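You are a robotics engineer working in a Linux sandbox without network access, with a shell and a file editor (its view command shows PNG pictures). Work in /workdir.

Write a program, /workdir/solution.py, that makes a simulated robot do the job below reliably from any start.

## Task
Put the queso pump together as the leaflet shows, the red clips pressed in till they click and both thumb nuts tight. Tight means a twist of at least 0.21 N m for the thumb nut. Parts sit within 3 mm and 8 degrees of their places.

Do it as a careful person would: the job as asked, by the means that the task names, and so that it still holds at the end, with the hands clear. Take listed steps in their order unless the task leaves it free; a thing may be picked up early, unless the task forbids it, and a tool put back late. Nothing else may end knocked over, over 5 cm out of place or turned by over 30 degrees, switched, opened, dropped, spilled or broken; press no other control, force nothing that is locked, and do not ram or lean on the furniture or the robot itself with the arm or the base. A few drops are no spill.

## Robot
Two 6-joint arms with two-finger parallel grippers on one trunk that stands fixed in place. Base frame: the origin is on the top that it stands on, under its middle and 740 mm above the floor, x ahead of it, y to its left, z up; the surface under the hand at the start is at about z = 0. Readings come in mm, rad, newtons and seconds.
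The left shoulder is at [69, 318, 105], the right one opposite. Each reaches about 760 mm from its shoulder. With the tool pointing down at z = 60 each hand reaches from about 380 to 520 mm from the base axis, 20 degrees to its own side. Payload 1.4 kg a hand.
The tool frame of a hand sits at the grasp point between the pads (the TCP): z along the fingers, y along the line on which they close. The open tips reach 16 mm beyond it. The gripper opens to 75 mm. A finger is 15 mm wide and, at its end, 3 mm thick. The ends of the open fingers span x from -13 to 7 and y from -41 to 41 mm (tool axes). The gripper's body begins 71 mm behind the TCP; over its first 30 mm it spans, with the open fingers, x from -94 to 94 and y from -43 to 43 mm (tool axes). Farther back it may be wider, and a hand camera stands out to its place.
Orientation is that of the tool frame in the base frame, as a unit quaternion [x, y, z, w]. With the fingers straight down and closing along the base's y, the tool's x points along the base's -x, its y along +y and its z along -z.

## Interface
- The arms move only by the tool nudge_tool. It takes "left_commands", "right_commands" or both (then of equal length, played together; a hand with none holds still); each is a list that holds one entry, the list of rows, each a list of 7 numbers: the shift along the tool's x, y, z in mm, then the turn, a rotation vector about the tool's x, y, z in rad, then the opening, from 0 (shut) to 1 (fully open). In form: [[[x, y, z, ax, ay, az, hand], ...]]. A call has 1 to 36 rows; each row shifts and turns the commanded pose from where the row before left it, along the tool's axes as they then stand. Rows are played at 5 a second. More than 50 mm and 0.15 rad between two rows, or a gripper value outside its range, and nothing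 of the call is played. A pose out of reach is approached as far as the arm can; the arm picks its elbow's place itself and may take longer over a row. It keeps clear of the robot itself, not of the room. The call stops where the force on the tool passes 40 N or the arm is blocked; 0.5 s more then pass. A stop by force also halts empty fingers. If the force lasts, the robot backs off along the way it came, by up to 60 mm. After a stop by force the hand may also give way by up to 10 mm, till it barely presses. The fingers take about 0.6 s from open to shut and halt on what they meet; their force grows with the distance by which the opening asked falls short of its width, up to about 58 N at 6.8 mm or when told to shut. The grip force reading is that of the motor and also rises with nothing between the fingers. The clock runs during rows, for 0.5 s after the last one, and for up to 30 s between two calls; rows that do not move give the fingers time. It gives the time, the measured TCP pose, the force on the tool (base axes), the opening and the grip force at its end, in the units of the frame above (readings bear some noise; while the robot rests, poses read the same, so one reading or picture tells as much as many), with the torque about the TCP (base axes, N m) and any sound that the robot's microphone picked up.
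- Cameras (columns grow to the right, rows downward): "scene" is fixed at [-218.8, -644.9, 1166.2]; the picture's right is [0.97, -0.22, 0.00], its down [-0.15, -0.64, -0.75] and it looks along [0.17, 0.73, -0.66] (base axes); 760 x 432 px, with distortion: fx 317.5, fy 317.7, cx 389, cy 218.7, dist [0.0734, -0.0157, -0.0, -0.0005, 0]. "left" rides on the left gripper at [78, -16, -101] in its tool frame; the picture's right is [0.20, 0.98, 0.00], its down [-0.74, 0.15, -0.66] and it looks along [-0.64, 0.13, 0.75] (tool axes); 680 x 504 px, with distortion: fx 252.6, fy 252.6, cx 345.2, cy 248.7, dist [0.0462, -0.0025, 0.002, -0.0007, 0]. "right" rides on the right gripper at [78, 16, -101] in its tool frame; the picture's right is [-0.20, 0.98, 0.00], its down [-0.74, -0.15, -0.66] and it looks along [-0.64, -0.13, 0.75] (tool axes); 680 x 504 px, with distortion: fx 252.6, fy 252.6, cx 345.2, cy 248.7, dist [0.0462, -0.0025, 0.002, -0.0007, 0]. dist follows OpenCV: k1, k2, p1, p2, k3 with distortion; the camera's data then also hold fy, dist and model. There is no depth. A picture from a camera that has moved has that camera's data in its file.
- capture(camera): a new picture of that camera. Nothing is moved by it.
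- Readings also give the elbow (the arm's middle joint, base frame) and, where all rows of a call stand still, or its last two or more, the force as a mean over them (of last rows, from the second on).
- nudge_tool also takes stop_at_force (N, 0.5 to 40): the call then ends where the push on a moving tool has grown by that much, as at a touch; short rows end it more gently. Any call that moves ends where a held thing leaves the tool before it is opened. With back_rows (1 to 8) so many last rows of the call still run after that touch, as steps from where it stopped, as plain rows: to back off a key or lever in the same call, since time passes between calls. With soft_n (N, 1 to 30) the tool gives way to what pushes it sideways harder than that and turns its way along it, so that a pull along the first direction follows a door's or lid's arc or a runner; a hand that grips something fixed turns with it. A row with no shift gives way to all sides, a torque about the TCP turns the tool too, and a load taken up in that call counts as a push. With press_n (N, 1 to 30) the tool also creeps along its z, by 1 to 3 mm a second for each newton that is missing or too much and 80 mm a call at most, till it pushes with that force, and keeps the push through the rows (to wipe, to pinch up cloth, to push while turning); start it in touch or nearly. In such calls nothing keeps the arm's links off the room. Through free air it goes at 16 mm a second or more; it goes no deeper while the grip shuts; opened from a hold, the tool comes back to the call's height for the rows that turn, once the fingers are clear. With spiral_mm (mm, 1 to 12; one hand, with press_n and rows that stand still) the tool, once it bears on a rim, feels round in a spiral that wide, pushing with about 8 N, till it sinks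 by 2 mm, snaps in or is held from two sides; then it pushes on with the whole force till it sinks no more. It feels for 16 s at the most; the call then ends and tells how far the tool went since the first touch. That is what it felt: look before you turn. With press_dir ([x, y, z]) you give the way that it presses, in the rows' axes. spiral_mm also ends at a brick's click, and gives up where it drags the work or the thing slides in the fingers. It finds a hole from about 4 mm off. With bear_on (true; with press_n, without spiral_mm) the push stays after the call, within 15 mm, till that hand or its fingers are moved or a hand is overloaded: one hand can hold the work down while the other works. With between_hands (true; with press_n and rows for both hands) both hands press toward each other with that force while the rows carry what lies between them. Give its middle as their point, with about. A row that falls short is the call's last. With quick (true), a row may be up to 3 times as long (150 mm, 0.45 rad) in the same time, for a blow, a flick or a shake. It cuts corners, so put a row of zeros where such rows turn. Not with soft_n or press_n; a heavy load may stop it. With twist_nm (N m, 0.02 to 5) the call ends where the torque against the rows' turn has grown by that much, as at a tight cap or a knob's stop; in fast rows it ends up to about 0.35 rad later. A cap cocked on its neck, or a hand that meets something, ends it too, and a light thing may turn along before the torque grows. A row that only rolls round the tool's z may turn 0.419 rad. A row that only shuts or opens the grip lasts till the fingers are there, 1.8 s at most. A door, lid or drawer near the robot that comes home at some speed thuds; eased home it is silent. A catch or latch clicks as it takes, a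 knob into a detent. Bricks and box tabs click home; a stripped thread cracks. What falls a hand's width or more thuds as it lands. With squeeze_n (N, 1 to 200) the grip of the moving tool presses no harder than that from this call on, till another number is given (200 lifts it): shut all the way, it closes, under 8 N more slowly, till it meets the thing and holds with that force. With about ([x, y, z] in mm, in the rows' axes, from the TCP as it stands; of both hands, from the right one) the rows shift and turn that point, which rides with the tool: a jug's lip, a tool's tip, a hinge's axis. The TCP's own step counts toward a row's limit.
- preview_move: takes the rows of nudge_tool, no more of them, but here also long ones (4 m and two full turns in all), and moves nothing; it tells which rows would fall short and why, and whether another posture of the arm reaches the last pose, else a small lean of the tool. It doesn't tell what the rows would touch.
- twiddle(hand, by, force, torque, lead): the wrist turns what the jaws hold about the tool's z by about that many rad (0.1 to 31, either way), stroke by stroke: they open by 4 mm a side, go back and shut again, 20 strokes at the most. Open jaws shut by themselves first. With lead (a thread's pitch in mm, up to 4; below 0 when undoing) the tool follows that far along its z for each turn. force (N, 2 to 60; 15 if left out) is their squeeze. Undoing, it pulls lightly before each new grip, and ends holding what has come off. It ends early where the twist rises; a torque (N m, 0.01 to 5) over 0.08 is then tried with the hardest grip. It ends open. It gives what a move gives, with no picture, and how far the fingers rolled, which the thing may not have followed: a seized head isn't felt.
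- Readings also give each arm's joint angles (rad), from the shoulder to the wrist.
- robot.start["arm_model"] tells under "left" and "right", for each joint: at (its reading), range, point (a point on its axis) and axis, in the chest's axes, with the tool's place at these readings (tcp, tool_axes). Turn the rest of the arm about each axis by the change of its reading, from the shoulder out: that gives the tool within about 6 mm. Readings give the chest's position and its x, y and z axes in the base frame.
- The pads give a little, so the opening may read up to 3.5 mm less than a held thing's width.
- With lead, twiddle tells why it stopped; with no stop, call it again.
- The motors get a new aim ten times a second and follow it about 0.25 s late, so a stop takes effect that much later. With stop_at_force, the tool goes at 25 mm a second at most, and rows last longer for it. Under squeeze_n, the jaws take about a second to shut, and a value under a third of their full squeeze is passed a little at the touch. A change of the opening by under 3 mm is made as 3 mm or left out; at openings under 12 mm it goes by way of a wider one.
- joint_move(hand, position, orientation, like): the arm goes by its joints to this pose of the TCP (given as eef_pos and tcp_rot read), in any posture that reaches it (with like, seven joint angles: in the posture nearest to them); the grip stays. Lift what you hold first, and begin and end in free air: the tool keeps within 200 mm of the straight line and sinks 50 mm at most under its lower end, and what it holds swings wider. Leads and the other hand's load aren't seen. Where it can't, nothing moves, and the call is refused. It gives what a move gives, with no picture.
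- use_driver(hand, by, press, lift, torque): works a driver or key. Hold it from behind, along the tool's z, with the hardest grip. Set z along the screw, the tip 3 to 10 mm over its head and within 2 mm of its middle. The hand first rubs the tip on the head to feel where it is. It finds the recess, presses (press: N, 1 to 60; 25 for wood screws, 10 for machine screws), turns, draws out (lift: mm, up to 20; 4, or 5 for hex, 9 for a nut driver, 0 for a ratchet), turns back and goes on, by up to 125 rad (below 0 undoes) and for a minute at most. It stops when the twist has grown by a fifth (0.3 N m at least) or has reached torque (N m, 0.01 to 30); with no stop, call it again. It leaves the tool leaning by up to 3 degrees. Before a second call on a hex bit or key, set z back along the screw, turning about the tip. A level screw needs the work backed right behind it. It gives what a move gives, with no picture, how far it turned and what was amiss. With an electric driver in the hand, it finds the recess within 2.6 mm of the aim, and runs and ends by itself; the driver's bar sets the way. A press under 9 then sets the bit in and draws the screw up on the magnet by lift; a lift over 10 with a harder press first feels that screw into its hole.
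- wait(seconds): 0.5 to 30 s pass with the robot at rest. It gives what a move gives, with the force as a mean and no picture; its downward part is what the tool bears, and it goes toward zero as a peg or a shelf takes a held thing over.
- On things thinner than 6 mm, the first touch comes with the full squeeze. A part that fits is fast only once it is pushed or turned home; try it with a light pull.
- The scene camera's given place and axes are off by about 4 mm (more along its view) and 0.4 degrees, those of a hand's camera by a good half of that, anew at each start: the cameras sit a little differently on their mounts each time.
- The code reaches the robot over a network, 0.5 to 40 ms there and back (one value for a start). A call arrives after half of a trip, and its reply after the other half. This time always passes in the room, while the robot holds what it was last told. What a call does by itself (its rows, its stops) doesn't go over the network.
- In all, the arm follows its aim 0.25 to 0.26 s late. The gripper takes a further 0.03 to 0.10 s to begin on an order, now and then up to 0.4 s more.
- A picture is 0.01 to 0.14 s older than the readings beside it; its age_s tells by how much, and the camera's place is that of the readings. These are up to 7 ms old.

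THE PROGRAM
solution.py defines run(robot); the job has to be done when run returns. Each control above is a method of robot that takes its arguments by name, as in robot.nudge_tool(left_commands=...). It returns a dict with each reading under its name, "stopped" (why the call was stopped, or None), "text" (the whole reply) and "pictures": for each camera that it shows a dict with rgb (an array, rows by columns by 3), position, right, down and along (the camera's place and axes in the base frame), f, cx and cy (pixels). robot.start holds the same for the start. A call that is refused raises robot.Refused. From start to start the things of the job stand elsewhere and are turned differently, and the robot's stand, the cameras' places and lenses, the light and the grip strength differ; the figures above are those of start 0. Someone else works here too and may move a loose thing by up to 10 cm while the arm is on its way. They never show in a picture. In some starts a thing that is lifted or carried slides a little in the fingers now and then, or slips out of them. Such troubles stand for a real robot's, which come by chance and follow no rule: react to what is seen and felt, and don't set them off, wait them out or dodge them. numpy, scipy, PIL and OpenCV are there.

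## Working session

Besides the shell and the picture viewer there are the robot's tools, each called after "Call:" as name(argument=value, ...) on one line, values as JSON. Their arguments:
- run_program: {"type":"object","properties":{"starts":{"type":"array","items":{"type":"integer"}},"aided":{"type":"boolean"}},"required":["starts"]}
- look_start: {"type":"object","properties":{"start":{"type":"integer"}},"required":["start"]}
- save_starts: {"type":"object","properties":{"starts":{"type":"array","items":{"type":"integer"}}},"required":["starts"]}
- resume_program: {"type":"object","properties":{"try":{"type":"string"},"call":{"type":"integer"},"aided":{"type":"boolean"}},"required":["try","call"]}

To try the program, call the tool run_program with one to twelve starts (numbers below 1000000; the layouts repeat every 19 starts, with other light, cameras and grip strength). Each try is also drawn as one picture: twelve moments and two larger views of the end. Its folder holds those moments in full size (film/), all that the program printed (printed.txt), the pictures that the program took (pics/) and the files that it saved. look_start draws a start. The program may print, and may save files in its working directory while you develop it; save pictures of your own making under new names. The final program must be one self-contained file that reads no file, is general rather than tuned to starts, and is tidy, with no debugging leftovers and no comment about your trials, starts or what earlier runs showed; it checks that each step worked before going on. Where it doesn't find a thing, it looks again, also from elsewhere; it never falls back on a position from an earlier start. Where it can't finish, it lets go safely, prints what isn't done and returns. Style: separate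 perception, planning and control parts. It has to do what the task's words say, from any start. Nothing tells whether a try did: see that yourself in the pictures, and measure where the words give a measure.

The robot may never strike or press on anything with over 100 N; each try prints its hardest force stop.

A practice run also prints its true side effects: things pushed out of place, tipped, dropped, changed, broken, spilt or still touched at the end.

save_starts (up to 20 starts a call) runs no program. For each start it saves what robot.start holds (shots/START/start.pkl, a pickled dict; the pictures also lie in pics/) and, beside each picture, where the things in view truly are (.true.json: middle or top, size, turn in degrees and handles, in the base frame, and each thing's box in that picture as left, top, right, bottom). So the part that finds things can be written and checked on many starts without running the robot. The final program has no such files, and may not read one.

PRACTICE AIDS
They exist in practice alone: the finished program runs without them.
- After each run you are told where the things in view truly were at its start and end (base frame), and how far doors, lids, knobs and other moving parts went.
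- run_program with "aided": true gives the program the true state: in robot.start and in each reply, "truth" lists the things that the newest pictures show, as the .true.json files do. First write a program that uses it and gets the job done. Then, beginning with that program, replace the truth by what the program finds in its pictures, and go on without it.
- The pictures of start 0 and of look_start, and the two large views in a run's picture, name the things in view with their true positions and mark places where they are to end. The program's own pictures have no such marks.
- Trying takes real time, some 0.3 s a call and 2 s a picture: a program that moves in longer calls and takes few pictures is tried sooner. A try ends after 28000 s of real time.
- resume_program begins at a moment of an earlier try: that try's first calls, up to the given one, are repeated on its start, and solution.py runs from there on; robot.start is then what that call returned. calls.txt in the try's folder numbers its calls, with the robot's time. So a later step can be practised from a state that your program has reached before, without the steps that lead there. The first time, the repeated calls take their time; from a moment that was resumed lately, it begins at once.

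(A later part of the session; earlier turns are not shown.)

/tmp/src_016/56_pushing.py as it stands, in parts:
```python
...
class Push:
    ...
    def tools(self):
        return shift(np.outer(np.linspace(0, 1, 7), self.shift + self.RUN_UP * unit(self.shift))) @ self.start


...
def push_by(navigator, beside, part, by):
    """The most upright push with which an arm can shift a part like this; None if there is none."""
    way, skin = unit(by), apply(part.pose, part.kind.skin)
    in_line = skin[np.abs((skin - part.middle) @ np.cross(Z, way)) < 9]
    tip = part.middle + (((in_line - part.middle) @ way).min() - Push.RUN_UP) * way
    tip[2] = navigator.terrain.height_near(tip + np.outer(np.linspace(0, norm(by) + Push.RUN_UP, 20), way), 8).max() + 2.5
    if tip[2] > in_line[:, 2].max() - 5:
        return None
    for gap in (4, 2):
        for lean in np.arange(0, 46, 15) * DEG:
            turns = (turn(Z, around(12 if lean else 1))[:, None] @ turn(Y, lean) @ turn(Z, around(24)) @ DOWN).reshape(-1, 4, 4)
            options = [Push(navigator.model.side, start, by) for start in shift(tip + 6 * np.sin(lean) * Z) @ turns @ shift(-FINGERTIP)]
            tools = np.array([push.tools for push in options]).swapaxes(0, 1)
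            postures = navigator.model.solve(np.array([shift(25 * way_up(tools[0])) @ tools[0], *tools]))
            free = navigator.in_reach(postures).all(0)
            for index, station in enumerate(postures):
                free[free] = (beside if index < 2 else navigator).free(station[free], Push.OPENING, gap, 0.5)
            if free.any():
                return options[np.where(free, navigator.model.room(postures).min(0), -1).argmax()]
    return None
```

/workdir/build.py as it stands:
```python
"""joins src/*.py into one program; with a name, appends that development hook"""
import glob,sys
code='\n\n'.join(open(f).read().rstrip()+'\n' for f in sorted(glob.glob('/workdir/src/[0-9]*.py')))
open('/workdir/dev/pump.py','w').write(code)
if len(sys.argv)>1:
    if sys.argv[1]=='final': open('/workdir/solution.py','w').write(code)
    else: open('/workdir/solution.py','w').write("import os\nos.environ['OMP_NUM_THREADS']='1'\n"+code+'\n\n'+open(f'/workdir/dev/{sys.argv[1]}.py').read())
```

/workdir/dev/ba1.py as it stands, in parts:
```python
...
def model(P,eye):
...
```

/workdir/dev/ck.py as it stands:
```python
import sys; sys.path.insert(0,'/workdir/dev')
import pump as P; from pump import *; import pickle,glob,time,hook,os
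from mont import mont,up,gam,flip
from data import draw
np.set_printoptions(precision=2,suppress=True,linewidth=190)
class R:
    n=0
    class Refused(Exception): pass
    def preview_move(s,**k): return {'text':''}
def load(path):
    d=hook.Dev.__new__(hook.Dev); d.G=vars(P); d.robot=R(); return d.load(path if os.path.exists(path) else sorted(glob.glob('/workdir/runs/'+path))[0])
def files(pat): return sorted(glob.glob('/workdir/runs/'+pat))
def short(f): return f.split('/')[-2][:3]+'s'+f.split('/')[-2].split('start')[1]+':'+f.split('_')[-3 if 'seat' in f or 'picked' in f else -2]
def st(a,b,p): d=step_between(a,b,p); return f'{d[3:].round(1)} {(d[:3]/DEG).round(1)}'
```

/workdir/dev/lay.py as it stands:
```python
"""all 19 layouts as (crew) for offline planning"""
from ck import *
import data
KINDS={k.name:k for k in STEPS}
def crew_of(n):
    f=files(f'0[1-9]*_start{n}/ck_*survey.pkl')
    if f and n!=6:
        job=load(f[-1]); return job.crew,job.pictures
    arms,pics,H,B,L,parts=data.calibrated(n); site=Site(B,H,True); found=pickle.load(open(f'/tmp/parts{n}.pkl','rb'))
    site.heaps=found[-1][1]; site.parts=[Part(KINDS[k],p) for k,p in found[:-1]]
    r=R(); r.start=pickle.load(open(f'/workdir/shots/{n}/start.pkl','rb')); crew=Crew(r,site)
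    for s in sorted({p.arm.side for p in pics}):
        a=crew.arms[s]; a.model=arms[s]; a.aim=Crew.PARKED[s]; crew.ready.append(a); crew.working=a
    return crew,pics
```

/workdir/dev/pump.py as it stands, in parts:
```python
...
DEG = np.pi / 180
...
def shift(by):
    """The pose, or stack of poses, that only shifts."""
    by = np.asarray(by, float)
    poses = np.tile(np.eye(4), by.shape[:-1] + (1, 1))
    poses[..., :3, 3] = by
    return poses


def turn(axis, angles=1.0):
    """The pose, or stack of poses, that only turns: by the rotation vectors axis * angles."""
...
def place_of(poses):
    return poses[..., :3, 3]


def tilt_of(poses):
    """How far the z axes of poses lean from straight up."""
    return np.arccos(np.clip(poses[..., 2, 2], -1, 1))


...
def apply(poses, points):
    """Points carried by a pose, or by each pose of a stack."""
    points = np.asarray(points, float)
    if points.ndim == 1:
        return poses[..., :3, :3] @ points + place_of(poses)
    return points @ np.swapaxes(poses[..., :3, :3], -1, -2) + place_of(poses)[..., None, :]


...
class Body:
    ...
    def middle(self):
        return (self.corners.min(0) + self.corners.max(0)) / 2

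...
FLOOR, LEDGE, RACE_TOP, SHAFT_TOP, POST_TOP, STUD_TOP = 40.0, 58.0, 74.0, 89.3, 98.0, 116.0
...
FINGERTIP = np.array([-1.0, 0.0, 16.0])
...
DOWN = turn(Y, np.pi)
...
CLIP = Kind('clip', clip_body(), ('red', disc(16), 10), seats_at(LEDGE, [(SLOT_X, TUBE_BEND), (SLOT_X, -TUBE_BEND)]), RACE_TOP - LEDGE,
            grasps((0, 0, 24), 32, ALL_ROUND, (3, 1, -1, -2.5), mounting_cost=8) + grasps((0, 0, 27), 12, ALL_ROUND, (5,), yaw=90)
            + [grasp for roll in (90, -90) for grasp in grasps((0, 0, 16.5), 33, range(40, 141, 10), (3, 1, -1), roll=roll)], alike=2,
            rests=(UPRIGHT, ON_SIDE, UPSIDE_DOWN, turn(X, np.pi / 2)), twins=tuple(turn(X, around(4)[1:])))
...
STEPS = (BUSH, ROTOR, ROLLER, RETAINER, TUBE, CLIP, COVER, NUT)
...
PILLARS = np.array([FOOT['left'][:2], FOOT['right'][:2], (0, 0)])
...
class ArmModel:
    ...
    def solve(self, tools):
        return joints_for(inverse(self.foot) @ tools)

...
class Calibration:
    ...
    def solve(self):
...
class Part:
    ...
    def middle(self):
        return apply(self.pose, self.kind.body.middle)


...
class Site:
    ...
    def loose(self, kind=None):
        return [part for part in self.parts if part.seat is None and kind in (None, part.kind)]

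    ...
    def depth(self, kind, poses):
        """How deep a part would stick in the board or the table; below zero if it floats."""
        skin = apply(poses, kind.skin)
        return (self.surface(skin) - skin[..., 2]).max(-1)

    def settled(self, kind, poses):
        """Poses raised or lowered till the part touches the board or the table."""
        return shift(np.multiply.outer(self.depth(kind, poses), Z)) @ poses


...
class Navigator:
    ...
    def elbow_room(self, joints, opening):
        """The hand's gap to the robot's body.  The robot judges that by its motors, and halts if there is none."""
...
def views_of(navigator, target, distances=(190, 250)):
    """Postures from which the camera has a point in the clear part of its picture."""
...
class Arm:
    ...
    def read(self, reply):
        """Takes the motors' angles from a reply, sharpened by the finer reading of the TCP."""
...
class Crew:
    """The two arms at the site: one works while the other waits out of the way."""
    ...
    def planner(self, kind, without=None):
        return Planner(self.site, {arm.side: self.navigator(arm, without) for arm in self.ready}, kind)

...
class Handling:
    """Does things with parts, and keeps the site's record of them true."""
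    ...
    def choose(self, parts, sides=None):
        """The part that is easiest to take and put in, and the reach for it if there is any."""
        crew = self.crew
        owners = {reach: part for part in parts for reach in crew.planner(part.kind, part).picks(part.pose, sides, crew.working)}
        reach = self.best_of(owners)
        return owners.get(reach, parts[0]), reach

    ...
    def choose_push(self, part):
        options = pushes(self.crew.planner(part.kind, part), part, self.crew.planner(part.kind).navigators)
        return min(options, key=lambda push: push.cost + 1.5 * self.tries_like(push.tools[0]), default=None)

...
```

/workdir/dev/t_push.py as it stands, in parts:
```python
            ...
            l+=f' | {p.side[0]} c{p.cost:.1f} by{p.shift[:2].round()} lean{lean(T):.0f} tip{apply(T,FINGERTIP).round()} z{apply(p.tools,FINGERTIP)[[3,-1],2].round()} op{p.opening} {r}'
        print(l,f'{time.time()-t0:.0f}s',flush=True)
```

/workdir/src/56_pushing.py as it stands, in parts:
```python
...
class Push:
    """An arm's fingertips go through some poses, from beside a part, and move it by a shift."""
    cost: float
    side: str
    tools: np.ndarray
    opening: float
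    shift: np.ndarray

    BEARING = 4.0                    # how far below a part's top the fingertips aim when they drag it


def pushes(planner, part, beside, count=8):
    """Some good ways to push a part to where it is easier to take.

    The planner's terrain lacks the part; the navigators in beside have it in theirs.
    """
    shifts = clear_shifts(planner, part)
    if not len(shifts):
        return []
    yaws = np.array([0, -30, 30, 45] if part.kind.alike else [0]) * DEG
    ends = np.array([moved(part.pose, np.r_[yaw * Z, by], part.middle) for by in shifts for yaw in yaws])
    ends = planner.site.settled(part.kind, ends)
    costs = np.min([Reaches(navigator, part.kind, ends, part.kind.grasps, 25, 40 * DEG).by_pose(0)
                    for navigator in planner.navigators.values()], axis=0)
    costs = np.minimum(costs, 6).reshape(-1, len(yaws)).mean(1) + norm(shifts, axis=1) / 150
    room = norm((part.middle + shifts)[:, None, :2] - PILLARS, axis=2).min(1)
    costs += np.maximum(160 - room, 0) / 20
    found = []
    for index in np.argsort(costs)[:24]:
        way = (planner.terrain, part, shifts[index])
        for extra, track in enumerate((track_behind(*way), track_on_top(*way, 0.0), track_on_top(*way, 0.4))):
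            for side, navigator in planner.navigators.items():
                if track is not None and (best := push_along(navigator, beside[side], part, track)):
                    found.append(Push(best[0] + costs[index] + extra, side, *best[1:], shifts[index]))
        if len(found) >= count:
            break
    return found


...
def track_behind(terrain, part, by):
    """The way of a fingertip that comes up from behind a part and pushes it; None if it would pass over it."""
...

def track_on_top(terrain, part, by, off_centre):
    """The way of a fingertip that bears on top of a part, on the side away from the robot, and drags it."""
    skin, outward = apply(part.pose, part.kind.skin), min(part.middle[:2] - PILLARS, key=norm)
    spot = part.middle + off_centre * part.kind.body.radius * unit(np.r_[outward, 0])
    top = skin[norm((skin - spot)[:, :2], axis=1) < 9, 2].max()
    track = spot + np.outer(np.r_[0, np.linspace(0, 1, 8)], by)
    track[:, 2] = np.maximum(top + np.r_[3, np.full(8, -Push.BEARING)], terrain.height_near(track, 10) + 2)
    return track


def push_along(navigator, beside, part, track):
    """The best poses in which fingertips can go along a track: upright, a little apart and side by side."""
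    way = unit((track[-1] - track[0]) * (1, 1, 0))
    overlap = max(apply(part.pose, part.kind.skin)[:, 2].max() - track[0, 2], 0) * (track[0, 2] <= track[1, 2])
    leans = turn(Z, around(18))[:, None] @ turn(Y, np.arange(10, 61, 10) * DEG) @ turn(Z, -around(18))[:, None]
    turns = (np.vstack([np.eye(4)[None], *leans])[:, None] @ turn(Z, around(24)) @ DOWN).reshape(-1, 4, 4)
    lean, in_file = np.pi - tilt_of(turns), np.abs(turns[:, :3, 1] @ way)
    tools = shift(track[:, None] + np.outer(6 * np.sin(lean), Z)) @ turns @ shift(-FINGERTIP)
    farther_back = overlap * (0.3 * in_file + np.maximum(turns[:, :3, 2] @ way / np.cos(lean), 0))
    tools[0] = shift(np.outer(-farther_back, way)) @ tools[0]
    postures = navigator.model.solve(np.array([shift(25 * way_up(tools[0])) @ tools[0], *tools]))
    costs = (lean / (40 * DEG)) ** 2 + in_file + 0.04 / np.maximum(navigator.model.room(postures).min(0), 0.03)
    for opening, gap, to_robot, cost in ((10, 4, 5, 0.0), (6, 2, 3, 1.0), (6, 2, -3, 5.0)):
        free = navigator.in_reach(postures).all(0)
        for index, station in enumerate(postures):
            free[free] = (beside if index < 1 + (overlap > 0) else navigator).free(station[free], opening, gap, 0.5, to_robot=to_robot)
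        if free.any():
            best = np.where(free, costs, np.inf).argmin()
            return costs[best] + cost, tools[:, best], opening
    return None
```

View /workdir/v.png

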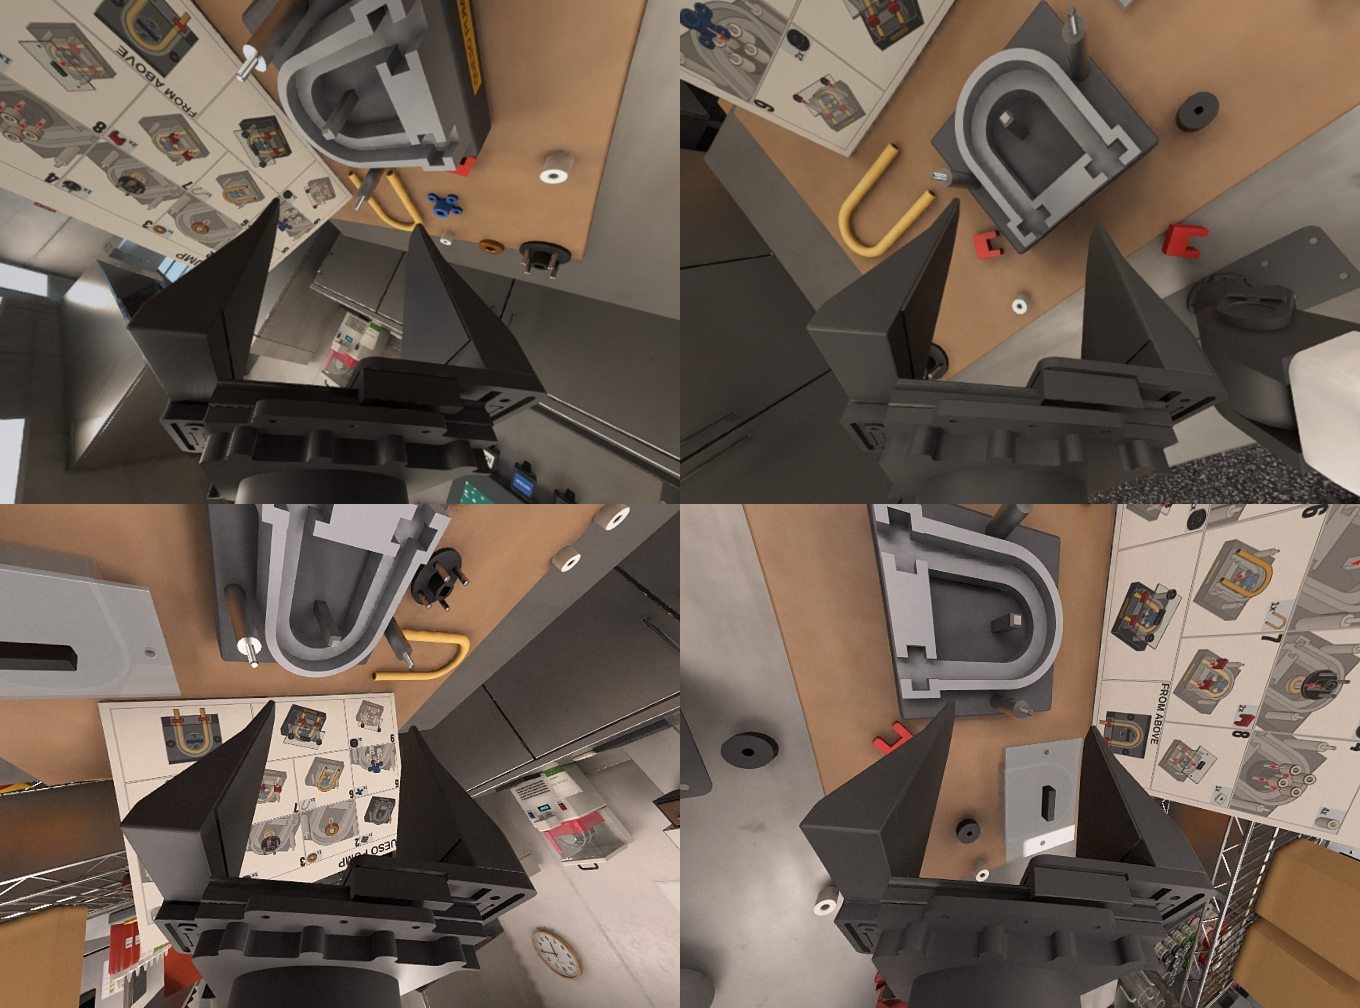

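```bash
cd /workdir; python3 - <<'E'
import re
p='src/56_pushing.py'; s=open(p).read()
s=s.replace("""
    BEARING = 4.0                    # how far below a part's top the fingertips aim when they drag it
""","")
s=s.replace("""        way = (planner.terrain, part, shifts[index])
        for extra, track in enumerate((track_behind(*way), track_on_top(*way, 0.0), track_on_top(*way, 0.4))):
            for side, navigator in planner.navigators.items():
                if track is not None and (best := push_along(navigator, beside[side], part, track)):
                    found.append(Push(best[0] + costs[index] + extra, side, *best[1:], shifts[index]))
""","""        track = track_behind(planner.terrain, part, shifts[index])
        for side, navigator in planner.navigators.items():
            if track is not None and (best := push_along(navigator, beside[side], part, track)):
                found.append(Push(best[0] + costs[index], side, *best[1:], shifts[index]))
""")
s=s.replace("np.argsort(costs)[:24]","np.argsort(costs)[:40]")
a=s.index('def track_on_top'); b=s.index('def push_along'); s=s[:a]+s[b:]
s=s.replace("max(apply(part.pose, part.kind.skin)[:, 2].max() - track[0, 2], 0) * (track[0, 2] <= track[1, 2])","apply(part.pose, part.kind.skin)[:, 2].max() - track[0, 2]")
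s=s.replace("index < 1 + (overlap > 0)","index < 2")
open(p,'w').write(s)
E
python3 build.py; export OMP_NUM_THREADS=1; cd dev; (python3 t_push.py 10 > /tmp/a.txt 2>&1 &  python3 t_push.py 11 > /tmp/b.txt 2>&1; wait); cat /tmp/a.txt /tmp/b.txt
```

```text
10 clip [140. 292.  12.]
   err[-4.  3.  1.] views [42] pick None | l c11.5 by[  8. -24.] lean30 tip[127. 334.   6.] z[6. 6.] op6  8s
   err[6. 2. 2.] views [31] pick None | l c3.0 by[   6. -140.] lean20 tip[138. 334.   5.] z[5. 5.] op6  4s
   err[-3.  1. -1.] views [46] pick None | l c11.7 by[ 5. 24.] lean30 tip[131. 249.   6.] z[6. 6.] op6  7s
   err[-1.  3. -7.] views [27] pick None | l c11.4 by[  8. -24.] lean30 tip[127. 334.   6.] z[6. 6.] op6  6s
   err[ 2.  8. -3.] views [26] pick None | l c11.9 by[-1. 25.] lean30 tip[142. 249.   6.] z[6. 6.] op6  7s
11 nut [117. 236.   9.]
   err[-4.  3.  1.] views [49] pick None 5s
   err[6. 2. 2.] views [32] pick c6.6 s7 | l c2.1 by[  -1. -110.] lean40 tip[117. 267.   7.] z[7. 7.] op10  4s
   err[-3.  1. -1.] views [47] pick None 5s
   err[-1.  3. -7.] views [26] pick None | l c3.1 by[  -1. -110.] lean40 tip[117. 267.   7.] z[7. 7.] op6  5s
   err[ 2.  8. -3.] views [32] pick None 5s
```

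```bash
cd /workdir; cat src/42_housing* src/44_site*
```

```text
# ----------------------------------------------------------------------------------------------
# Perception: the board and the housing, and the arms' calibration on them
# ----------------------------------------------------------------------------------------------

FREE = (0.15, 0.15, 0.15, 30, 30, 30)
LEVEL = (1e-3, 1e-3, 0.2, 30, 30, 0.1)
FIXED = (1e-3, 1e-3, 1e-3, 0.1, 0.1, 0.1)
WORK_AREA = ((30, -560), (560, 780))


def is_brown(colours):
    red, green, blue = np.moveaxis(colours + 4, -1, 0)
    return (red > 1.42 * blue) & (red > 1.15 * green) & (red < 1.7 * green) & (green > 1.12 * blue)


def search_board(pictures):
    """The board's pose, from where brown gives way to other colours; None if nowhere."""
    grid = Grid(np.subtract(WORK_AREA[0], (0, 60)), WORK_AREA[1], 4.0)
    votes, views = 0.0, 0.5
    for picture in pictures:
        colours, shown = grid.lay_out(picture, BOARD_TOP, steep=0.4 if picture.arm else 0.15)
        votes, views = votes + np.where(is_brown(colours), 1, -1) * shown, views + shown
    rims = [grid.stamp([rectangle(-out, 330, -330 - out, 330 + out)], 490) for out in (-30, 0, 30)]
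    pattern = 2 * rims[1] - rims[0] - rims[2]
    score, near_edge = grid.best_match((votes / views).astype('f4'), pattern, np.arange(-14, 15) * DEG)
    return near_edge @ shift(270 * X) if score > 0.15 * np.abs(pattern).sum() else None


def sight(body, guess, picture, reach, screens=()):
    """A large body's fit in one picture near a guessed pose, or None if it doesn't show clearly."""
    wide = (np.arange(0.88, 1.13, 0.04), np.arange(-8, 9, 4) * DEG) if reach > 12 else ()
    start = slide_onto_edges(body, guess, picture, reach, screens, *wide) if reach else guess
    spans = (6, 4, 3, 2, 2) if wide else (4, 3, 2, 2)
    fit = fit_edges(body, start, [picture], FREE if reach else np.divide(FREE, 10), spans, screens)
    return fit if fit.support > 0.6 and fit.length > 350 else None


def search_housing(pictures, board):
    """Looks all over the board for the bright rim of the race; gives the best picture and fit."""
    grid = Grid(place_of(board)[:2] - (330, 380), place_of(board)[:2] + (110, 380), 3.0)
    rim = grid.stamp([solid[:, :2] for solid in HOUSING.solids if solid[:, 2].max() == RACE_TOP], 125)
    rim = cv2.GaussianBlur(rim, (0, 0), 0.7) - cv2.GaussianBlur(rim, (0, 0), 2.5)
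    for height in BOARD_TOP + np.array([0, 16, -16]):
        matches = []
        for picture in pictures:
            colours, shown = grid.lay_out(picture, height + RACE_TOP, [(LEAFLET, board @ LEAFLET_ON_BOARD)])
            light = np.log(colours[..., 2] + 10)
            ridges = np.clip((light - cv2.GaussianBlur(light, (0, 0), 3)) / 0.2, -1, 1) * shown
            matches.append((*grid.best_match(ridges.astype('f4'), rim, around(48)), picture))
        matches.sort(key=lambda match: -match[0])
        found = [(picture, sight(HOUSING, shift(height * Z) @ pose, picture, 16)) for _, pose, picture in matches[:5]]
        found = [(picture, fit) for picture, fit in found if fit and fit.support > 0.75]
        if found:
            return max(found, key=lambda pair: pair[1].support * pair[1].length ** 0.2)
    return None, None


class Calibration:
    """Fits an arm's errors, and the poses of some landmarks, to that arm's sightings of them."""

    UNEXPLAINED = np.diag(np.r_[np.full(3, 0.09 * DEG), np.full(3, 0.3)] ** 2)

    def __init__(self, arm):
        self.arm = arm
        self.poses, self.guesses, self.spreads = {}, {}, {}
        self.sightings = []

    def landmark(self, body, pose, spread):
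        self.poses[body], self.guesses[body], self.spreads[body] = pose, pose, spread

    def add(self, body, picture, fit):
        to_camera = np.kron(np.eye(2), picture.from_world[:3, :3])
        doubt = to_camera @ np.linalg.inv(fit.information + 1e-4 * np.eye(6)) @ to_camera.T
        point = apply(inverse(fit.pose) @ picture.pose, 200 * Z)
        lever = np.eye(6)
        lever[3:, :3] = np.cross(np.eye(3), (picture.from_world @ fit.pose)[:3, :3] @ (point - body.middle)).T
        whiten = np.linalg.cholesky(np.linalg.inv(4 * lever @ doubt @ lever.T + self.UNEXPLAINED)).T
        self.sightings.append((body, picture, picture.from_world @ fit.pose, point, whiten))

    def misses(self, unknowns):
        """What the sightings leave unexplained with these errors and steps of the landmarks."""
        self.arm.errors, steps = np.split(unknowns, [len(self.arm.USUAL)])
        for (body, guess), step in zip(self.guesses.items(), steps.reshape(-1, 6)):
            self.poses[body] = moved(guess, step, place_of(guess))
        bodies, pictures, seen, points, whiten = zip(*self.sightings)
        motors, headings = np.array([p.motors for p in pictures]), np.array([p.heading for p in pictures])
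        cameras = self.arm.tool(motors + self.arm.slip(motors, headings)) @ self.arm.camera
        expected = inverse(cameras) @ np.array([self.poses[body] for body in bodies])
        misses = step_between(seen @ shift(points), expected @ shift(points), np.zeros(3))
        return (np.array(whiten) @ misses[..., None])[..., 0]

    def solve(self):
        steps = [step_between(guess, self.poses[body], np.zeros(3)) for body, guess in self.guesses.items()]
        unknowns = np.concatenate([self.arm.errors, *steps])
        usual = np.r_[self.arm.USUAL, np.zeros(6 * len(steps))]
        spread = np.concatenate([self.arm.SPREAD, *self.spreads.values()])
        for attempt in range(3):
            misses = self.misses(unknowns)
            trust = 1 / np.sqrt(1 + np.sum(misses ** 2, 1, keepdims=True) / 16) if attempt else 1.0
            rates = np.array([(trust * (self.misses(unknowns + 1e-3 * probe) - misses) / 1e-3).ravel()
                              for probe in np.diag(spread)]).T
            pull = rates.T @ (trust * misses).ravel() + (unknowns - usual) / spread
            unknowns = unknowns - spread * np.linalg.solve(rates.T @ rates + np.eye(len(spread)), pull)
        self.misses(unknowns)

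    def pictures_of(self, wanted):
        return [picture for body, picture, *_ in self.sightings if body is wanted]

    def use_housing(self, pictures):
        """Adds each picture that shows the housing, those nearest to a known posture first."""
        waiting = [picture for picture in pictures if picture not in self.pictures_of(HOUSING)]
        while waiting:
            known = np.array([picture.motors for picture in self.pictures_of(HOUSING)])
            picture = min(waiting, key=lambda other: norm(known - other.motors, axis=1).min())
            waiting.remove(picture)
            picture.place_camera()
            fit = sight(HOUSING, self.poses[HOUSING], picture, 26 if len(known) < 4 else 12)
            if fit:
                self.add(HOUSING, picture, fit)
                self.solve()
        for picture in pictures:
            picture.place_camera()

    def use_board(self, pictures, screens):
        """Adds the board's edges as each picture shows them."""
        self.sightings = [sighting for sighting in self.sightings if sighting[0] is not BOARD]
        for picture in pictures:
            fit = sight(BOARD, self.poses[BOARD], picture, 0, screens)
            if fit:
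                self.add(BOARD, picture, fit)
        self.solve()
        for picture in pictures:
            picture.place_camera()
# ----------------------------------------------------------------------------------------------
# Perception: what is known of the work place
# ----------------------------------------------------------------------------------------------

@dataclass(eq=False)
class Part:
    kind: Kind
    pose: np.ndarray
    seat: int = None                 # the index of its seat, once it is put in
    tight: bool = False
    close_ups: list = None           # pictures from near by, if it has been inspected as it now lies

    @property
    def middle(self):
        return apply(self.pose, self.kind.body.middle)


@dataclass
class Site:
    board: np.ndarray
    housing: np.ndarray = None
    surveyed: bool = False
    parts: list = field(default_factory=list)       # all that are not in a hand
    heaps: list = field(default_factory=list)       # outline and height of each layer of cloth

    @property
    def leaflet(self):
        return self.board @ LEAFLET_ON_BOARD

    @property
    def furniture(self):
        return [(HOUSING, self.housing), (LEAFLET, self.leaflet)]

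    @property
    def area(self):
        """The corners of the ground on which parts may lie."""
        return place_of(self.board)[:2] - (400, 450), place_of(self.board)[:2] + (160, 450)

    def seat(self, kind, index):
        """Where a part is to go; the rotor's pins lie as the play on its shaft has left them."""
        for part in self.parts:
            if kind is ROLLER and part.kind is ROTOR and part.seat is not None:
                return part.pose @ inverse(ROTOR.seats[0]) @ kind.seats[index]
        return self.housing @ kind.seats[index]

    def open_seats(self, kind):
        taken = [part.seat for part in self.parts if part.kind is kind]
        return [index for index in range(len(kind.seats)) if index not in taken]

    def loose(self, kind=None):
        return [part for part in self.parts if part.seat is None and kind in (None, part.kind)]

    def move_housing(self, pose):
        """Takes a new pose of the housing, which carries along what is mounted in it."""
        for part in self.parts:
            if part.seat is not None:
                part.pose = pose @ inverse(self.housing) @ part.pose
        self.housing = pose

    def bodies(self, without=None):
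        """The housing and the parts, as (body, pose) pairs."""
        return [(HOUSING, self.housing)] + [(part.kind.body, part.pose) for part in self.parts if part is not without]

    def screens(self, point, without=None):
        """What may hide something at a point."""
        return [(body, pose) for body, pose in self.bodies(without)
                if norm(apply(pose, body.middle) - point) < body.radius + 120]

    def inside_board(self, points):
        """How far points lie inside the board's edge; below zero if off the board."""
        flat = (points[..., :2] - place_of(self.board)[:2]) @ self.board[:2, :2]
        return (np.array([270, 330]) - np.abs(flat)).min(-1)

    def surface(self, points):
        """The height of the board, or of the table beside it."""
        return np.where(self.inside_board(points) > 2, BOARD_TOP, 0.0)

    def depth(self, kind, poses):
        """How deep a part would stick in the board or the table; below zero if it floats."""
        skin = apply(poses, kind.skin)
        return (self.surface(skin) - skin[..., 2]).max(-1)

    def settled(self, kind, poses):
        """Poses raised or lowered till the part touches the board or the table."""
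        return shift(np.multiply.outer(self.depth(kind, poses), Z)) @ poses
```

```bash
cd /workdir; cat src/46_parts*; sed -n '/^class Picture/,/^def /p' src/40_picture.py | head -120
```

```text
# ----------------------------------------------------------------------------------------------
# Perception: loose parts
# ----------------------------------------------------------------------------------------------

def has_colour(name, colours):
    """Which cells of a laid-out picture have a colour; white and black go by the surroundings."""
    red, green, blue = np.moveaxis(colours + 4, -1, 0)
    if name == 'red':
        return (red > 1.9 * green) & (red > 1.9 * blue)
    if name == 'blue':
        return (blue > 1.25 * red) & (blue > 1.1 * green)
    if name == 'golden':
        return (green > 1.68 * blue) & (red > green) & (red < 1.8 * green)
    if name == 'white':
        surroundings = cv2.morphologyEx(green, cv2.MORPH_OPEN, np.ones((17, 17)))
        return (green > 1.25 * surroundings) & (red < 1.3 * blue) & (blue < 1.1 * red)
    surroundings = cv2.morphologyEx(green, cv2.MORPH_CLOSE, np.ones((37, 37)))
    black = (green < 0.66 * surroundings) & (red < 1.4 * blue) & (blue < 1.2 * red)
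    return black if name == 'black' else black | has_colour('golden', colours)


class Mosaic:
    """Pictures of an area, laid out as seen from above."""

    def __init__(self, pictures, site, area, cell=2.0):
        self.grid, self.views = Grid(*area, cell), []
        self.floor = BOARD_TOP * np.clip(1 + site.inside_board(self.grid.places) / 18, 0, 1)
        coarse = Grid(*area, 6.0)
        points = np.dstack([coarse.places, site.surface(coarse.places) + 12])
        for picture in pictures:
            shown = coarse.lay_out(picture, points[..., 2], site.furniture)[1]
            weight = shown * np.minimum(1, 250 / norm(points - picture.eye, axis=2)) ** 2
            self.views.append((picture, cv2.resize(weight.astype('f4'), self.floor.shape[::-1])))

    def share(self, colour, heights):
        """For each cell, the share of the views in which it has a colour; near views count more."""
        points = np.dstack([self.grid.places, np.broadcast_to(heights, self.floor.shape)])
        votes, views = 0.0, 0.15
        for picture, weight in self.views:
            pixels = picture.pixels(points[::3, ::3])
            pixels = cv2.warpAffine(pixels, np.eye(2, 3) * 3, weight.shape[::-1], borderMode=cv2.BORDER_REPLICATE)
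            votes, views = votes + weight * has_colour(colour, picture.sample(pixels)), views + weight
        return (votes / views).astype('f4')


def find_cloth(pictures, site):
    """Layers of the large red heap, from where all views agree on it."""
    centre = place_of(site.board)[:2]
    mosaic = Mosaic(pictures, site, (centre - (400, 700), centre + (200, 520)), 6.0)
    heaps, below = [], 1
    for height in range(10, 170, 25):
        red = mosaic.share('red', height) > 0.6
        below = cv2.morphologyEx(red.astype('u1') & below, cv2.MORPH_OPEN, np.ones((9, 9)))
        for outline in cv2.findContours(below, cv2.RETR_EXTERNAL, cv2.CHAIN_APPROX_SIMPLE)[0]:
            heaps.append((mosaic.grid.places[outline[:, 0, 1], outline[:, 0, 0]], height + 12))
    return heaps


def search_parts(kind, count, mosaic, site):
    """Looks for up to so many more parts of a kind, and enters them in the site."""
    grid, pictures = mosaic.grid, [picture for picture, _ in mosaic.views]
    colour, marks, height = kind.mark
    share = mosaic.share(colour, (BOARD_TOP if kind.large else mosaic.floor) + height)
    taken = [apply(part.pose, solid) for part in site.parts for solid in part.kind.body.solids]
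    taken += [apply(site.leaflet @ shift(-18 * X), LEAFLET.corners)]
    taken += [ring(62, around(12), pillar) for pillar in PILLARS]
    for corners in taken + [outline for outline, _ in site.heaps[:1] if colour == 'red']:
        grid.clear(share, corners[:, :2])
    inner = grid.stamp(marks, norm(np.vstack(marks), axis=1).max() + 16)
    outer = cv2.dilate(inner, np.ones((13, 13))) - cv2.dilate(inner, np.ones((5, 5)))
    pattern = inner / inner.sum() - outer / outer.sum()
    fits = []
    for _ in range(count + 5):
        score, spot = grid.best_match(share, pattern, around(90) if kind.large else [0])
        if score < 0.12 or sum(fit.support > 0.6 for fit in fits) == count:
            break
        fit = locate(kind, spot, pictures, site)
        known = [part.middle for part in site.parts] + [apply(other.pose, kind.body.middle) for other in fits]
        if fit and all(norm(middle - apply(fit.pose, kind.body.middle)) > 12 for middle in known):
            fits.append(fit)
            grid.clear(share, apply(fit.pose, kind.body.corners)[:, :2])
        for mark in marks:
            grid.clear(share, apply(spot, lifted(mark, 0))[:, :2])
    site.parts += [Part(kind, fit.pose) for fit in sorted(fits, key=lambda fit: -fit.support)[:count]]


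def best_views(middle, radius, pictures, screens, count=4):
    """The nearest pictures that show most of a ball, from directions that differ."""
    probes = middle + 0.6 * radius * np.vstack([np.eye(3), -np.eye(3)[:2], np.zeros(3)])
    toward = np.array([picture.eye for picture in pictures]) - middle
    worth = np.array([picture.shows(probes, screens).mean() ** 3 for picture in pictures]) / norm(toward, axis=1)
    worth[worth < max(0.3 * worth.max(), 4e-4)] = 0
    chosen = []
    while len(chosen) < count and worth.any():
        best = worth.argmax()
        chosen.append(pictures[best])
        worth *= np.clip(norm(unit(toward) - unit(toward[best]), axis=1) / 0.5, 0, 1)
    return chosen


def likeliest(body, poses, pictures, reach, screens=(), count=4):
    """Those of some poses whose edges match best, each shifted by up to reach (x, y, z) to do so."""
    offsets = np.stack(np.meshgrid(*(np.linspace(-r, r, 2 * round(r / 1.5) + 1) for r in reach)), -1).reshape(-1, 3)
    middles = apply(poses, body.middle)
    totals = np.zeros((len(poses), len(offsets)))
    for picture in pictures:
        moves = np.round(picture.pixels(middles.mean(0) + offsets) - picture.pixels(middles.mean(0))).astype(int)
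        search = EdgeSearch(picture, np.vstack(picture.pixels(apply(poses, body.corners))), np.abs(moves).max() + 1)
        for total, pose in zip(totals, poses):
            _, pixels, normals, lengths = picture.edges_of(body, pose, screens)
            scores = cv2.dilate(search.scores(pixels, normals, lengths), np.ones((2, 2))) - 0.3 * lengths.sum()
            total += scores[moves[:, 1] + search.reach, moves[:, 0] + search.reach]
    return [shift(offsets[totals[best].argmax()]) @ poses[best] for best in np.argsort(-totals.max(1))[:count]]


def at_rest(kind, fit, pictures, screens, site):
    """A fit made again on the condition that the part rests flat; None if it doesn't."""
    ups = [fit.pose[:3, :3] @ kind.symmetries[:, :3, :3] @ rest[2, :3] for rest in kind.rests]
    up = max(np.vstack(ups), key=lambda direction: direction[2])
    middle = apply(fit.pose, kind.body.middle)
    if not kind.alike and abs(fit.pose[2, 2]) < 0.5:
        up = unit(Z - fit.pose[:3, 2] * fit.pose[2, 2])
    flat = site.settled(kind, moved(fit.pose, np.r_[turn_of(turn_between(up, Z)), 0, 0, 0], middle))
    if up[2] < np.cos(14 * DEG) or norm(apply(flat, kind.body.middle) - middle) > 8:
        return None
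    resting = fit_edges(kind.body, flat, pictures, (0.003, 0.003, 0.2, 8, 8, 0.5), (4, 3, 2, 2), screens)
    return resting if resting.support > fit.support - 0.06 else None


def above_ground(kind, fit, pictures, screens, site):
    """A fit made again, nearer to the camera, if it has the part sticking in the ground."""
    depth = site.depth(kind, fit.pose)
    if depth < 1:
        return fit
    toward = unit(np.mean([picture.eye for picture in pictures], 0) - place_of(fit.pose))
    return fit_edges(kind.body, shift(depth * toward / toward[2]) @ fit.pose, pictures, (0.06, 0.06, 0.1, 3, 3, 0.4), (4, 3, 2, 2), screens)


def truest_twin(kind, fit, pictures, screens):
    """Of a fit and those of the turns that look much like it, the one that is borne out best."""
    about = shift(kind.body.middle)
    fits = [fit_edges(kind.body, fit.pose @ about @ twin @ inverse(about), pictures, (0.1, 0.1, 0.1, 3, 3, 3), (4, 3, 2, 2), screens)
            for twin in kind.twins]
    return max([fit] + fits, key=lambda other: other.merit)


def locate(kind, spot, pictures, site):
    """The fit of a part that lies about a spot, however it is turned; None if there is none."""
    body = kind.body
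    middle = apply(spot, body.middle * kind.large) * (1, 1, 0)
    middle[2] = site.surface(middle) + body.middle[2]
    screens = site.screens(middle)
    views = best_views(middle, body.radius, pictures, screens)
    if not views:
        return None
    if kind.large:
        flat = turn(Z, yaw_of(spot) + np.array([-3, 0, 3, 177, 180, 183]) * DEG)
        leaning = np.vstack([turn(axis, 6 * DEG) @ flat[1::3] for axis in lifted(ring(1, around(6)), 0)])
    else:
        flat, leaning = kind.lying(12 * DEG), kind.tumbled(20 * DEG)
    best = Fit(spot)
    for turns, reach in ((flat, (9, 9, 3)), (leaning, (9, 9, 6))):
        best = best_fit(body, site.settled(kind, kind.laid(turns, middle, 0)), views, reach, screens, best)
        if best.support > 0.6 and abs(site.inside_board(middle)) > body.radius + 8:
            break
    else:
        nudged = [moved(best.pose, np.r_[axis, 0, 0, 0], apply(best.pose, body.middle))
                  for axis in np.vstack([np.eye(3), -np.eye(3)]) * 2.5 / body.radius]
        best = best_fit(body, np.array(nudged), views, (3, 3, 3), screens, best)
    best = truest_twin(kind, best, views, screens)
    resting = at_rest(kind, best, views, screens, site)
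    propped = abs(site.inside_board(middle)) < body.radius + 8
    if best.support < (0.55 if resting or propped else 0.72):
        return None
    best = resting or above_ground(kind, best, views, screens, site)
    if kind is COVER:
        best.pose = max(best.pose, best.pose @ turn(Z, np.pi), key=lambda pose: skirt_shine(pose, pictures, screens))
    return best


def best_fit(body, poses, views, reach, screens, rival):
    fits = [fit_edges(body, pose, views, (0.25, 0.25, 0.25, 5, 5, 5), (4, 3, 3, 2, 2), screens)
            for pose in likeliest(body, poses, views[:3], reach, screens)]
    return max(fits + [rival], key=lambda fit: fit.merit)


def skirt_shine(pose, pictures, screens):
    """How clearly a line shows on the cover's plate where its skirt would lie behind it."""
    def skirt(radius):
        half = np.vstack([ring(radius, np.linspace(25, 60, 20) * DEG), np.c_[np.linspace(-50, -25, 20), np.full(20, radius)]])
        return apply(pose, lifted(np.vstack([half, half * (1, -1)]), 24))
    lines = np.array([skirt(radius) for radius in (47, 51, 53, 57)])
    shine = 0.0
    for picture in best_views(apply(pose, 24 * Z), 60, pictures, screens, 6):
        inner, first, second, outer = np.log(picture.sample(picture.pixels(lines))[..., 2] + 5)
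        shine += np.clip(first + second - inner - outer, -0.05, 0.05)[picture.shows(lines[1], screens)].sum() ** 2
    return shine
class Picture:
    """A picture with its lens; one from a hand also keeps the readings of that moment."""

    def __init__(self, shot, arm=None, motors=None, heading=None, opening=None):
        self.rgb = np.asarray(shot['rgb'])
        self.size = np.array(self.rgb.shape[1::-1])
        self.focus = np.array([shot['f'], shot.get('fy', shot['f'])], float)
        self.centre = np.array([shot['cx'], shot['cy']], float)
        self.distortion = np.array(shot.get('dist', np.zeros(5)), float)
        self.stated = stated_pose(shot)
        self.arm, self.motors, self.heading, self.opening = arm, motors, heading, opening
        self.place_camera()

    @staticmethod
    def imagined(arm, joints):
        """A stand-in for the picture that an arm would take in a posture."""
        picture = copy(arm.sample_picture)
        picture.arm, picture.motors, picture.heading, picture.opening = arm, joints - arm.errors[:6], 0.0, FULL_OPENING
        picture.place_camera()
        return picture

    def place_camera(self):
        """Works out the camera's pose from the arm's calibration as it now stands."""
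        self.pose = self.stated
        if self.arm:
            self.tool = self.arm.tool(self.motors + self.arm.slip(self.motors, self.heading))
            self.pose = self.tool @ self.arm.camera
        self.from_world = inverse(self.pose)

    @property
    def eye(self):
        return place_of(self.pose)

    def pixels(self, points):
        """Where points show; those behind the camera fall far outside the picture."""
        local = apply(self.from_world, points)
        flat = local[..., :2] / np.maximum(local[..., 2:], 0.01)
        x, y = np.moveaxis(np.clip(flat, -3, 3), -1, 0)
        k1, k2, p1, p2, k3 = self.distortion
        r2 = np.minimum(x * x + y * y, 4)
        gain = 1 + r2 * (k1 + r2 * (k2 + r2 * k3))
        bent = np.stack([x * gain + 2 * p1 * x * y + p2 * (r2 + 2 * x * x),
                         y * gain + 2 * p2 * x * y + p1 * (r2 + 2 * y * y)], axis=-1)
        return np.clip(flat, -9, 9) * self.focus + (bent - np.clip(flat, -3, 3)) * self.focus + self.centre

    def shows(self, points, screens=()):
        """Whether points lie in the picture, hidden neither by the hand nor by (body, pose) screens."""
        pixels = self.pixels(points)
        shown = ((pixels > 3) & (pixels < self.size - 4)).all(-1)
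        screens = [(body, pose, 0.0) for body, pose in screens]
        if self.arm:
            screens.append((hand_body(round(self.opening)), self.tool, 0.8))
        for body, pose, grown in screens:
            back = inverse(pose)
            shown[shown] = ~body.hides(apply(back, points[shown]), apply(back, self.eye), grown)
        return shown

    def sample(self, pixels, image=None, smooth=cv2.INTER_LINEAR):
        """An image's values at a two-dimensional array of pixel places."""
        image = self.rgb if image is None else image
        return cv2.remap(image, pixels.astype('f4'), None, smooth, borderMode=cv2.BORDER_REPLICATE).astype('f4')

    def edges_of(self, body, pose, screens=()):
        """A body's edge points in view: their places, pixels, normals and lengths in the picture."""
        points, pieces = body.edges(apply(inverse(pose), self.eye))
        points, pieces = apply(pose, points), pieces @ pose[:3, :3].T
        shown = self.shows(points, screens)
        points, pixels = points[shown], self.pixels(points[shown])
        along = (self.pixels(points + pieces[shown] / 10) - pixels) * 10
        return points, pixels, unit(along)[:, ::-1] * (-1, 1), norm(along, axis=1)

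    def nearest_edges(self, pixels, normals, span):
        """How far along each normal the likeliest edge within a span lies, and how clear it is."""
        offsets = np.arange(-span - 1, span + 1.01, 0.5)
        line = pixels[:, None] + offsets[:, None] * normals[:, None]
        aside = (normals[:, ::-1] * (-1, 1))[:, None]
        left, middle, right = (self.sample(line + k * aside, smooth=cv2.INTER_CUBIC) for k in (-1, 0, 1))
        profile = (left + middle + right) / 3
        across = norm(profile[:, 2:] - profile[:, :-2], axis=2)
        lengthwise = norm(left - right, axis=2)[:, 2:-2] / 2
        before, here, after = across[:, :-2], across[:, 1:-1], across[:, 2:]
        contrast = (here - 0.8 * lengthwise - 1.5) / (4 + 0.06 * profile[:, 2:-2].mean(2))
        clarity = np.where((here >= before) & (here >= after), np.maximum(contrast, 0), 0)
        best = (np.sqrt(clarity) * np.exp(-0.5 * (offsets[2:-2] / (0.55 * span)) ** 2)).argmax(1)
        before, here, after, clarity = (a[np.arange(len(best)), best] for a in (before, here, after, clarity))
        between_samples = 0.25 * (before - after) / np.minimum(before - 2 * here + after, -1e-6)
        return offsets[2:-2][best] + np.clip(between_samples, -0.3, 0.3), np.minimum(clarity, 1)


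class EdgeSearch:
    """Tells how well edge points match a picture, for every shift of up to reach pixels."""

    DIRECTIONS = 8

    def __init__(self, picture, pixels, reach):
        self.reach = reach
        self.low = np.maximum(pixels.min(0).astype(int), 0) - reach - 1
        high = np.maximum(np.minimum(pixels.max(0).astype(int), picture.size) + reach + 3, self.low + 2 * reach + 2)
        grid = np.stack(np.meshgrid(*map(np.arange, self.low, high)), -1)
        window = cv2.GaussianBlur(picture.sample(grid), (0, 0), 0.7)
        gx, gy = (cv2.Sobel(window, -1, *order, scale=1 / 8) for order in ((1, 0), (0, 1)))
        xx, xy, yy = ((a * b).sum(2) for a, b in ((gx, gx), (gx, gy), (gy, gy)))
        slopes = np.array([np.sqrt(np.maximum(xx * c * c + 2 * xy * c * s + yy * s * s, 0))
                           for c, s in ring(1, around(self.DIRECTIONS) / 2)], 'f4')
        clear = np.maximum(slopes - np.roll(slopes, self.DIRECTIONS // 2, 0) - 1, 0)
        maps = np.tanh(clear / (5 + 0.09 * window.mean(2)))
        self.windows = np.lib.stride_tricks.sliding_window_view(maps, (2 * reach + 1,) * 2, axis=(1, 2))

    def scores(self, pixels, normals, lengths):
        """The length of edge that is matched, by the shift's row and column."""
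        x, y = np.clip(np.round(pixels - self.low).astype(int) - self.reach, 0, np.subtract(self.windows.shape[2:0:-1], 1)).T
        angles = np.arctan2(normals[:, 1], normals[:, 0])
        direction = np.round(angles / np.pi * self.DIRECTIONS).astype(int) % self.DIRECTIONS
        return np.tensordot(lengths.astype('f4'), self.windows[direction, y, x], 1)


@dataclass
class Fit:
    """A body's pose as pictures give it, and the share of its edges that they bear out."""
    pose: np.ndarray
```

```bash
cd /workdir/dev; cat > t_far.py <<'E'
from lay import *
lean=lambda T:180-tilt_of(T)/DEG
for n in [int(a) for a in sys.argv[1:]]:
    crew,_=crew_of(n); site=crew.site
    for p in site.parts: p.pose=site.settled(p.kind,p.pose) if site.depth(p.kind,p.pose)>1 else p.pose
    for a in crew.arms.values(): a.aim=Crew.PARKED[a.side]; a.width=75
    part=min(site.parts,key=lambda p:norm(p.middle[:2]-PILLARS[:2],axis=1).min()); site.parts=[p for p in site.parts if STEPS.index(p.kind)>=STEPS.index(part.kind)]; print(n,part.kind.name,part.middle.round(),[(o.round().min(0),o.round().max(0),h) for o,h in site.heaps][-2:])
    far=[a for a in crew.arms.values() if a not in crew.ready]
    if not far: continue
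    far=far[0]; site.surveyed=False; nav=crew.navigator(far)
    print('  housing views',[(d,len(views_of(nav,apply(site.housing,RACE_TOP*Z),(d,)))) for d in (190,250,300,350,400,450,500)])
    print('  part views',[(d,len(views_of(nav,part.middle,(d,)))) for d in (190,250,300,350,400,450,500)])
    site.surveyed=True; crew.ready.append(far)
    t0=time.time(); h=Handling(crew); _,r=h.choose([part]); p=h.choose_push(part)
    print('  pick',r and f"{r.side} c{r.cost:.1f} s{r.opening-r.grasp.width:.0f} lean {lean(r.tool):.0f} {crew.arms[r.side].model.solve(r.tool).round(2)}")
    if p: T=p.tools[0]; print(f'  push {p.side[0]} c{p.cost:.1f} by{p.shift[:2].round()} lean{lean(T):.0f} tip{apply(T,FINGERTIP).round()} z{apply(p.tools,FINGERTIP)[[3,-1],2].round()} op{p.opening}',f'{time.time()-t0:.0f}s')
E
export OMP_NUM_THREADS=1; (python3 t_far.py 10 11 0 2 > /tmp/a.txt 2>&1 &  python3 t_far.py 4 13 14 18 > /tmp/b.txt 2>&1; wait); cat /tmp/a.txt /tmp/b.txt
```

```text
10 clip [140. 292.  12.] [(array([ 175., -312.]), array([ 319., -132.]), 22), (array([ 187., -264.]), array([ 289., -132.]), 47)]
  housing views [(190, 0), (250, 0), (300, 3), (350, 7), (400, 10), (450, 11), (500, 8)]
  part views [(190, 0), (250, 0), (300, 0), (350, 12), (400, 14), (450, 11), (500, 10)]
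  pick right c15.6 s5 lean 39 [ 1.35  0.96 -0.66  0.75  0.47 -0.99]
  push l c7.0 by[   6. -140.] lean20 tip[138. 334.   5.] z[5. 5.] op6 8s
11 nut [117. 236.   9.] [(array([ 176., -180.]), array([266., -66.]), 72), (array([ 176., -180.]), array([254., -66.]), 97)]
  housing views [(190, 0), (250, 0), (300, 4), (350, 8), (400, 9), (450, 11), (500, 8)]
  part views [(190, 0), (250, 0), (300, 2), (350, 16), (400, 14), (450, 12), (500, 8)]
  pick right c12.4 s5 lean 40 [ 1.18  0.97 -0.5   0.96  0.7   1.8 ]
  push r c2.1 by[  -1. -110.] lean20 tip[117. 271.   5.] z[5. 5.] op10 6s
0 clip [166. 250.  14.] [(array([ 236., -174.]), array([ 308., -102.]), 72), (array([ 236., -156.]), array([ 290., -102.]), 97)]
  housing views [(190, 0), (250, 0), (300, 3), (350, 6), (400, 9), (450, 10), (500, 9)]
  part views [(190, 0), (250, 0), (300, 3), (350, 18), (400, 16), (450, 13), (500, 14)]
  pick left c14.7 s5 lean 1 [-0.26 -0.42  0.98  1.    0.   -0.51]
  push l c1.3 by[ -36. -135.] lean10 tip[176. 287.  16.] z[16.  4.] op10 6s
2 nut [133. 228.   9.] [(array([ 198., -140.]), array([270., -68.]), 72), (array([ 204., -140.]), array([264., -68.]), 97)]
  housing views [(190, 0), (250, 6), (300, 21), (350, 18), (400, 11), (450, 8), (500, 8)]
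  part views [(190, 0), (250, 0), (300, 4), (350, 19), (400, 14), (450, 14), (500, 8)]
  pick left c2.3 s7 lean 0 [-0.58 -0.47  1.01  1.04 -0.01 -0.44]
  push r c1.9 by[ -0. -80.] lean20 tip[133. 263.   5.] z[5. 5.] op10 5s
4 nut [154. 389.  14.] [(array([ 185., -289.]), array([ 263., -181.]), 22)]
  housing views [(190, 0), (250, 0), (300, 3), (350, 6), (400, 9), (450, 10), (500, 8)]
  part views [(190, 0), (250, 0), (300, 0), (350, 2), (400, 8), (450, 7), (500, 6)]
  pick left c16.3 s5 lean 38 [ 1.03  0.28  0.62  1.26 -0.32  0.61]
  push l c0.9 by[-40.  69.] lean10 tip[170. 362.  16.] z[16.  4.] op10 8s
13 clip [147. 349.  14.] [(array([ 182., -196.]), array([ 278., -124.]), 72), (array([ 194., -178.]), array([ 254., -124.]), 97)]
  housing views [(190, 0), (250, 0), (300, 3), (350, 7), (400, 10), (450, 11), (500, 8)]
  part views [(190, 0), (250, 0), (300, 0), (350, 9), (400, 10), (450, 10), (500, 8)]
  pick None
  push l c2.4 by[-37. 135.] lean20 tip[157. 311.  17.] z[17.  5.] op10 9s
14 clip [193. 349.  18.] [(array([ 235., -230.]), array([ 289., -158.]), 22)]
  housing views [(190, 0), (250, 0), (300, 3), (350, 6), (400, 8), (450, 10), (500, 8)]
  part views [(190, 0), (250, 0), (300, 0), (350, 6), (400, 12), (450, 9), (500, 10)]
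  pick left c11.6 s12 lean 20 [ 0.47 -0.6   1.04  0.95 -0.28  0.96]
  push l c1.2 by[   1. -140.] lean0 tip[192. 386.  16.] z[16. 16.] op10 8s
18 clip [174. 359.  18.] [(array([ 183., -174.]), array([ 255., -126.]), 72), (array([ 195., -174.]), array([ 243., -126.]), 97)]
  housing views [(190, 0), (250, 0), (300, 4), (350, 7), (400, 10), (450, 11), (500, 8)]
  part views [(190, 0), (250, 0), (300, 0), (350, 4), (400, 11), (450, 8), (500, 9)]
  pick left c11.4 s7 lean 0 [ 0.66 -0.42  0.96  1.04  0.01 -0.74]
  push l c0.7 by[-0. 80.] lean0 tip[174. 325.  16.] z[16. 16.] op10 9s
```

```bash
cd /workdir/dev; cat > t_x.py <<'E'
from ck import *
import json
for f,n in (('022_start48/ck_0042*',43),('022_start67/ck_0040*',41)):
    job=load(f); crew=job.crew; arm=crew.arms['left']; part=[p for p in job.site.loose(CLIP)][0]
    print('aim',arm.aim,'cmd',arm.command,'err',arm.model.errors[:6]/DEG,'lim',arm.model.low,arm.model.high)
    nav=crew.navigator(arm)
    T=shift((140,270,26))@turn(Y,30*DEG)@DOWN
    print(nav.elbow_room(arm.aim[None],75), place_of(arm.tool))
E
python3 t_x.py; cd ..; cat runs/022_start48/pics/047_left.json | head -c 600; ls runs/022_start48/film
```

```text
{"position": [219.2, 175.7, 223.8], "right": [-0.9044, 0.1272, -0.4075], "down": [-0.3583, 0.2922, 0.8867], "along": [0.2319, 0.9478, -0.2187], "f": 252.6, "cx": 345.2, "cy": 248.7, "fy": 252.6, "dist": [0.0462, -0.0025, 0.002, -0.0007, 0], "model": "radial", "age_s": 0.021}00_0s.png
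01_24s.png
02_45s.png
03_65s.png
04_110s.png
05_146s.png
06_166s.png
07_196s.png
08_235s.png
09_279s.png
10_330s.png
11_390s.pngTraceback (most recent call last):
  File "/workdir/dev/t_x.py", line 4, in <module>
    job=load(f); crew=job.crew; arm=crew.arms['left']; part=[p for p in job.site.loose(CLIP)][0]
  File "/workdir/dev/ck.py", line 11, in load
    d=hook.Dev.__new__(hook.Dev); d.G=vars(P); d.robot=R(); return d.load(path if os.path.exists(path) else sorted(glob.glob('/workdir/runs/'+path))[0])
                                                                   ~~~~~~^^^^^^^^^^^^^^^^^^^^^^^^^^^^^^^^^^^^^^^^^^^^^^^^^^^^^^^^^^^^^^^^^^^^^^^^^^^^^^^
  File "/workdir/dev/hook.py", line 61, in load
    return Un(open(path,'rb')).load()
           ~~~~~~~~~~~~~~~~~~~~~~~~^^
EOFError: Ran out of input
```

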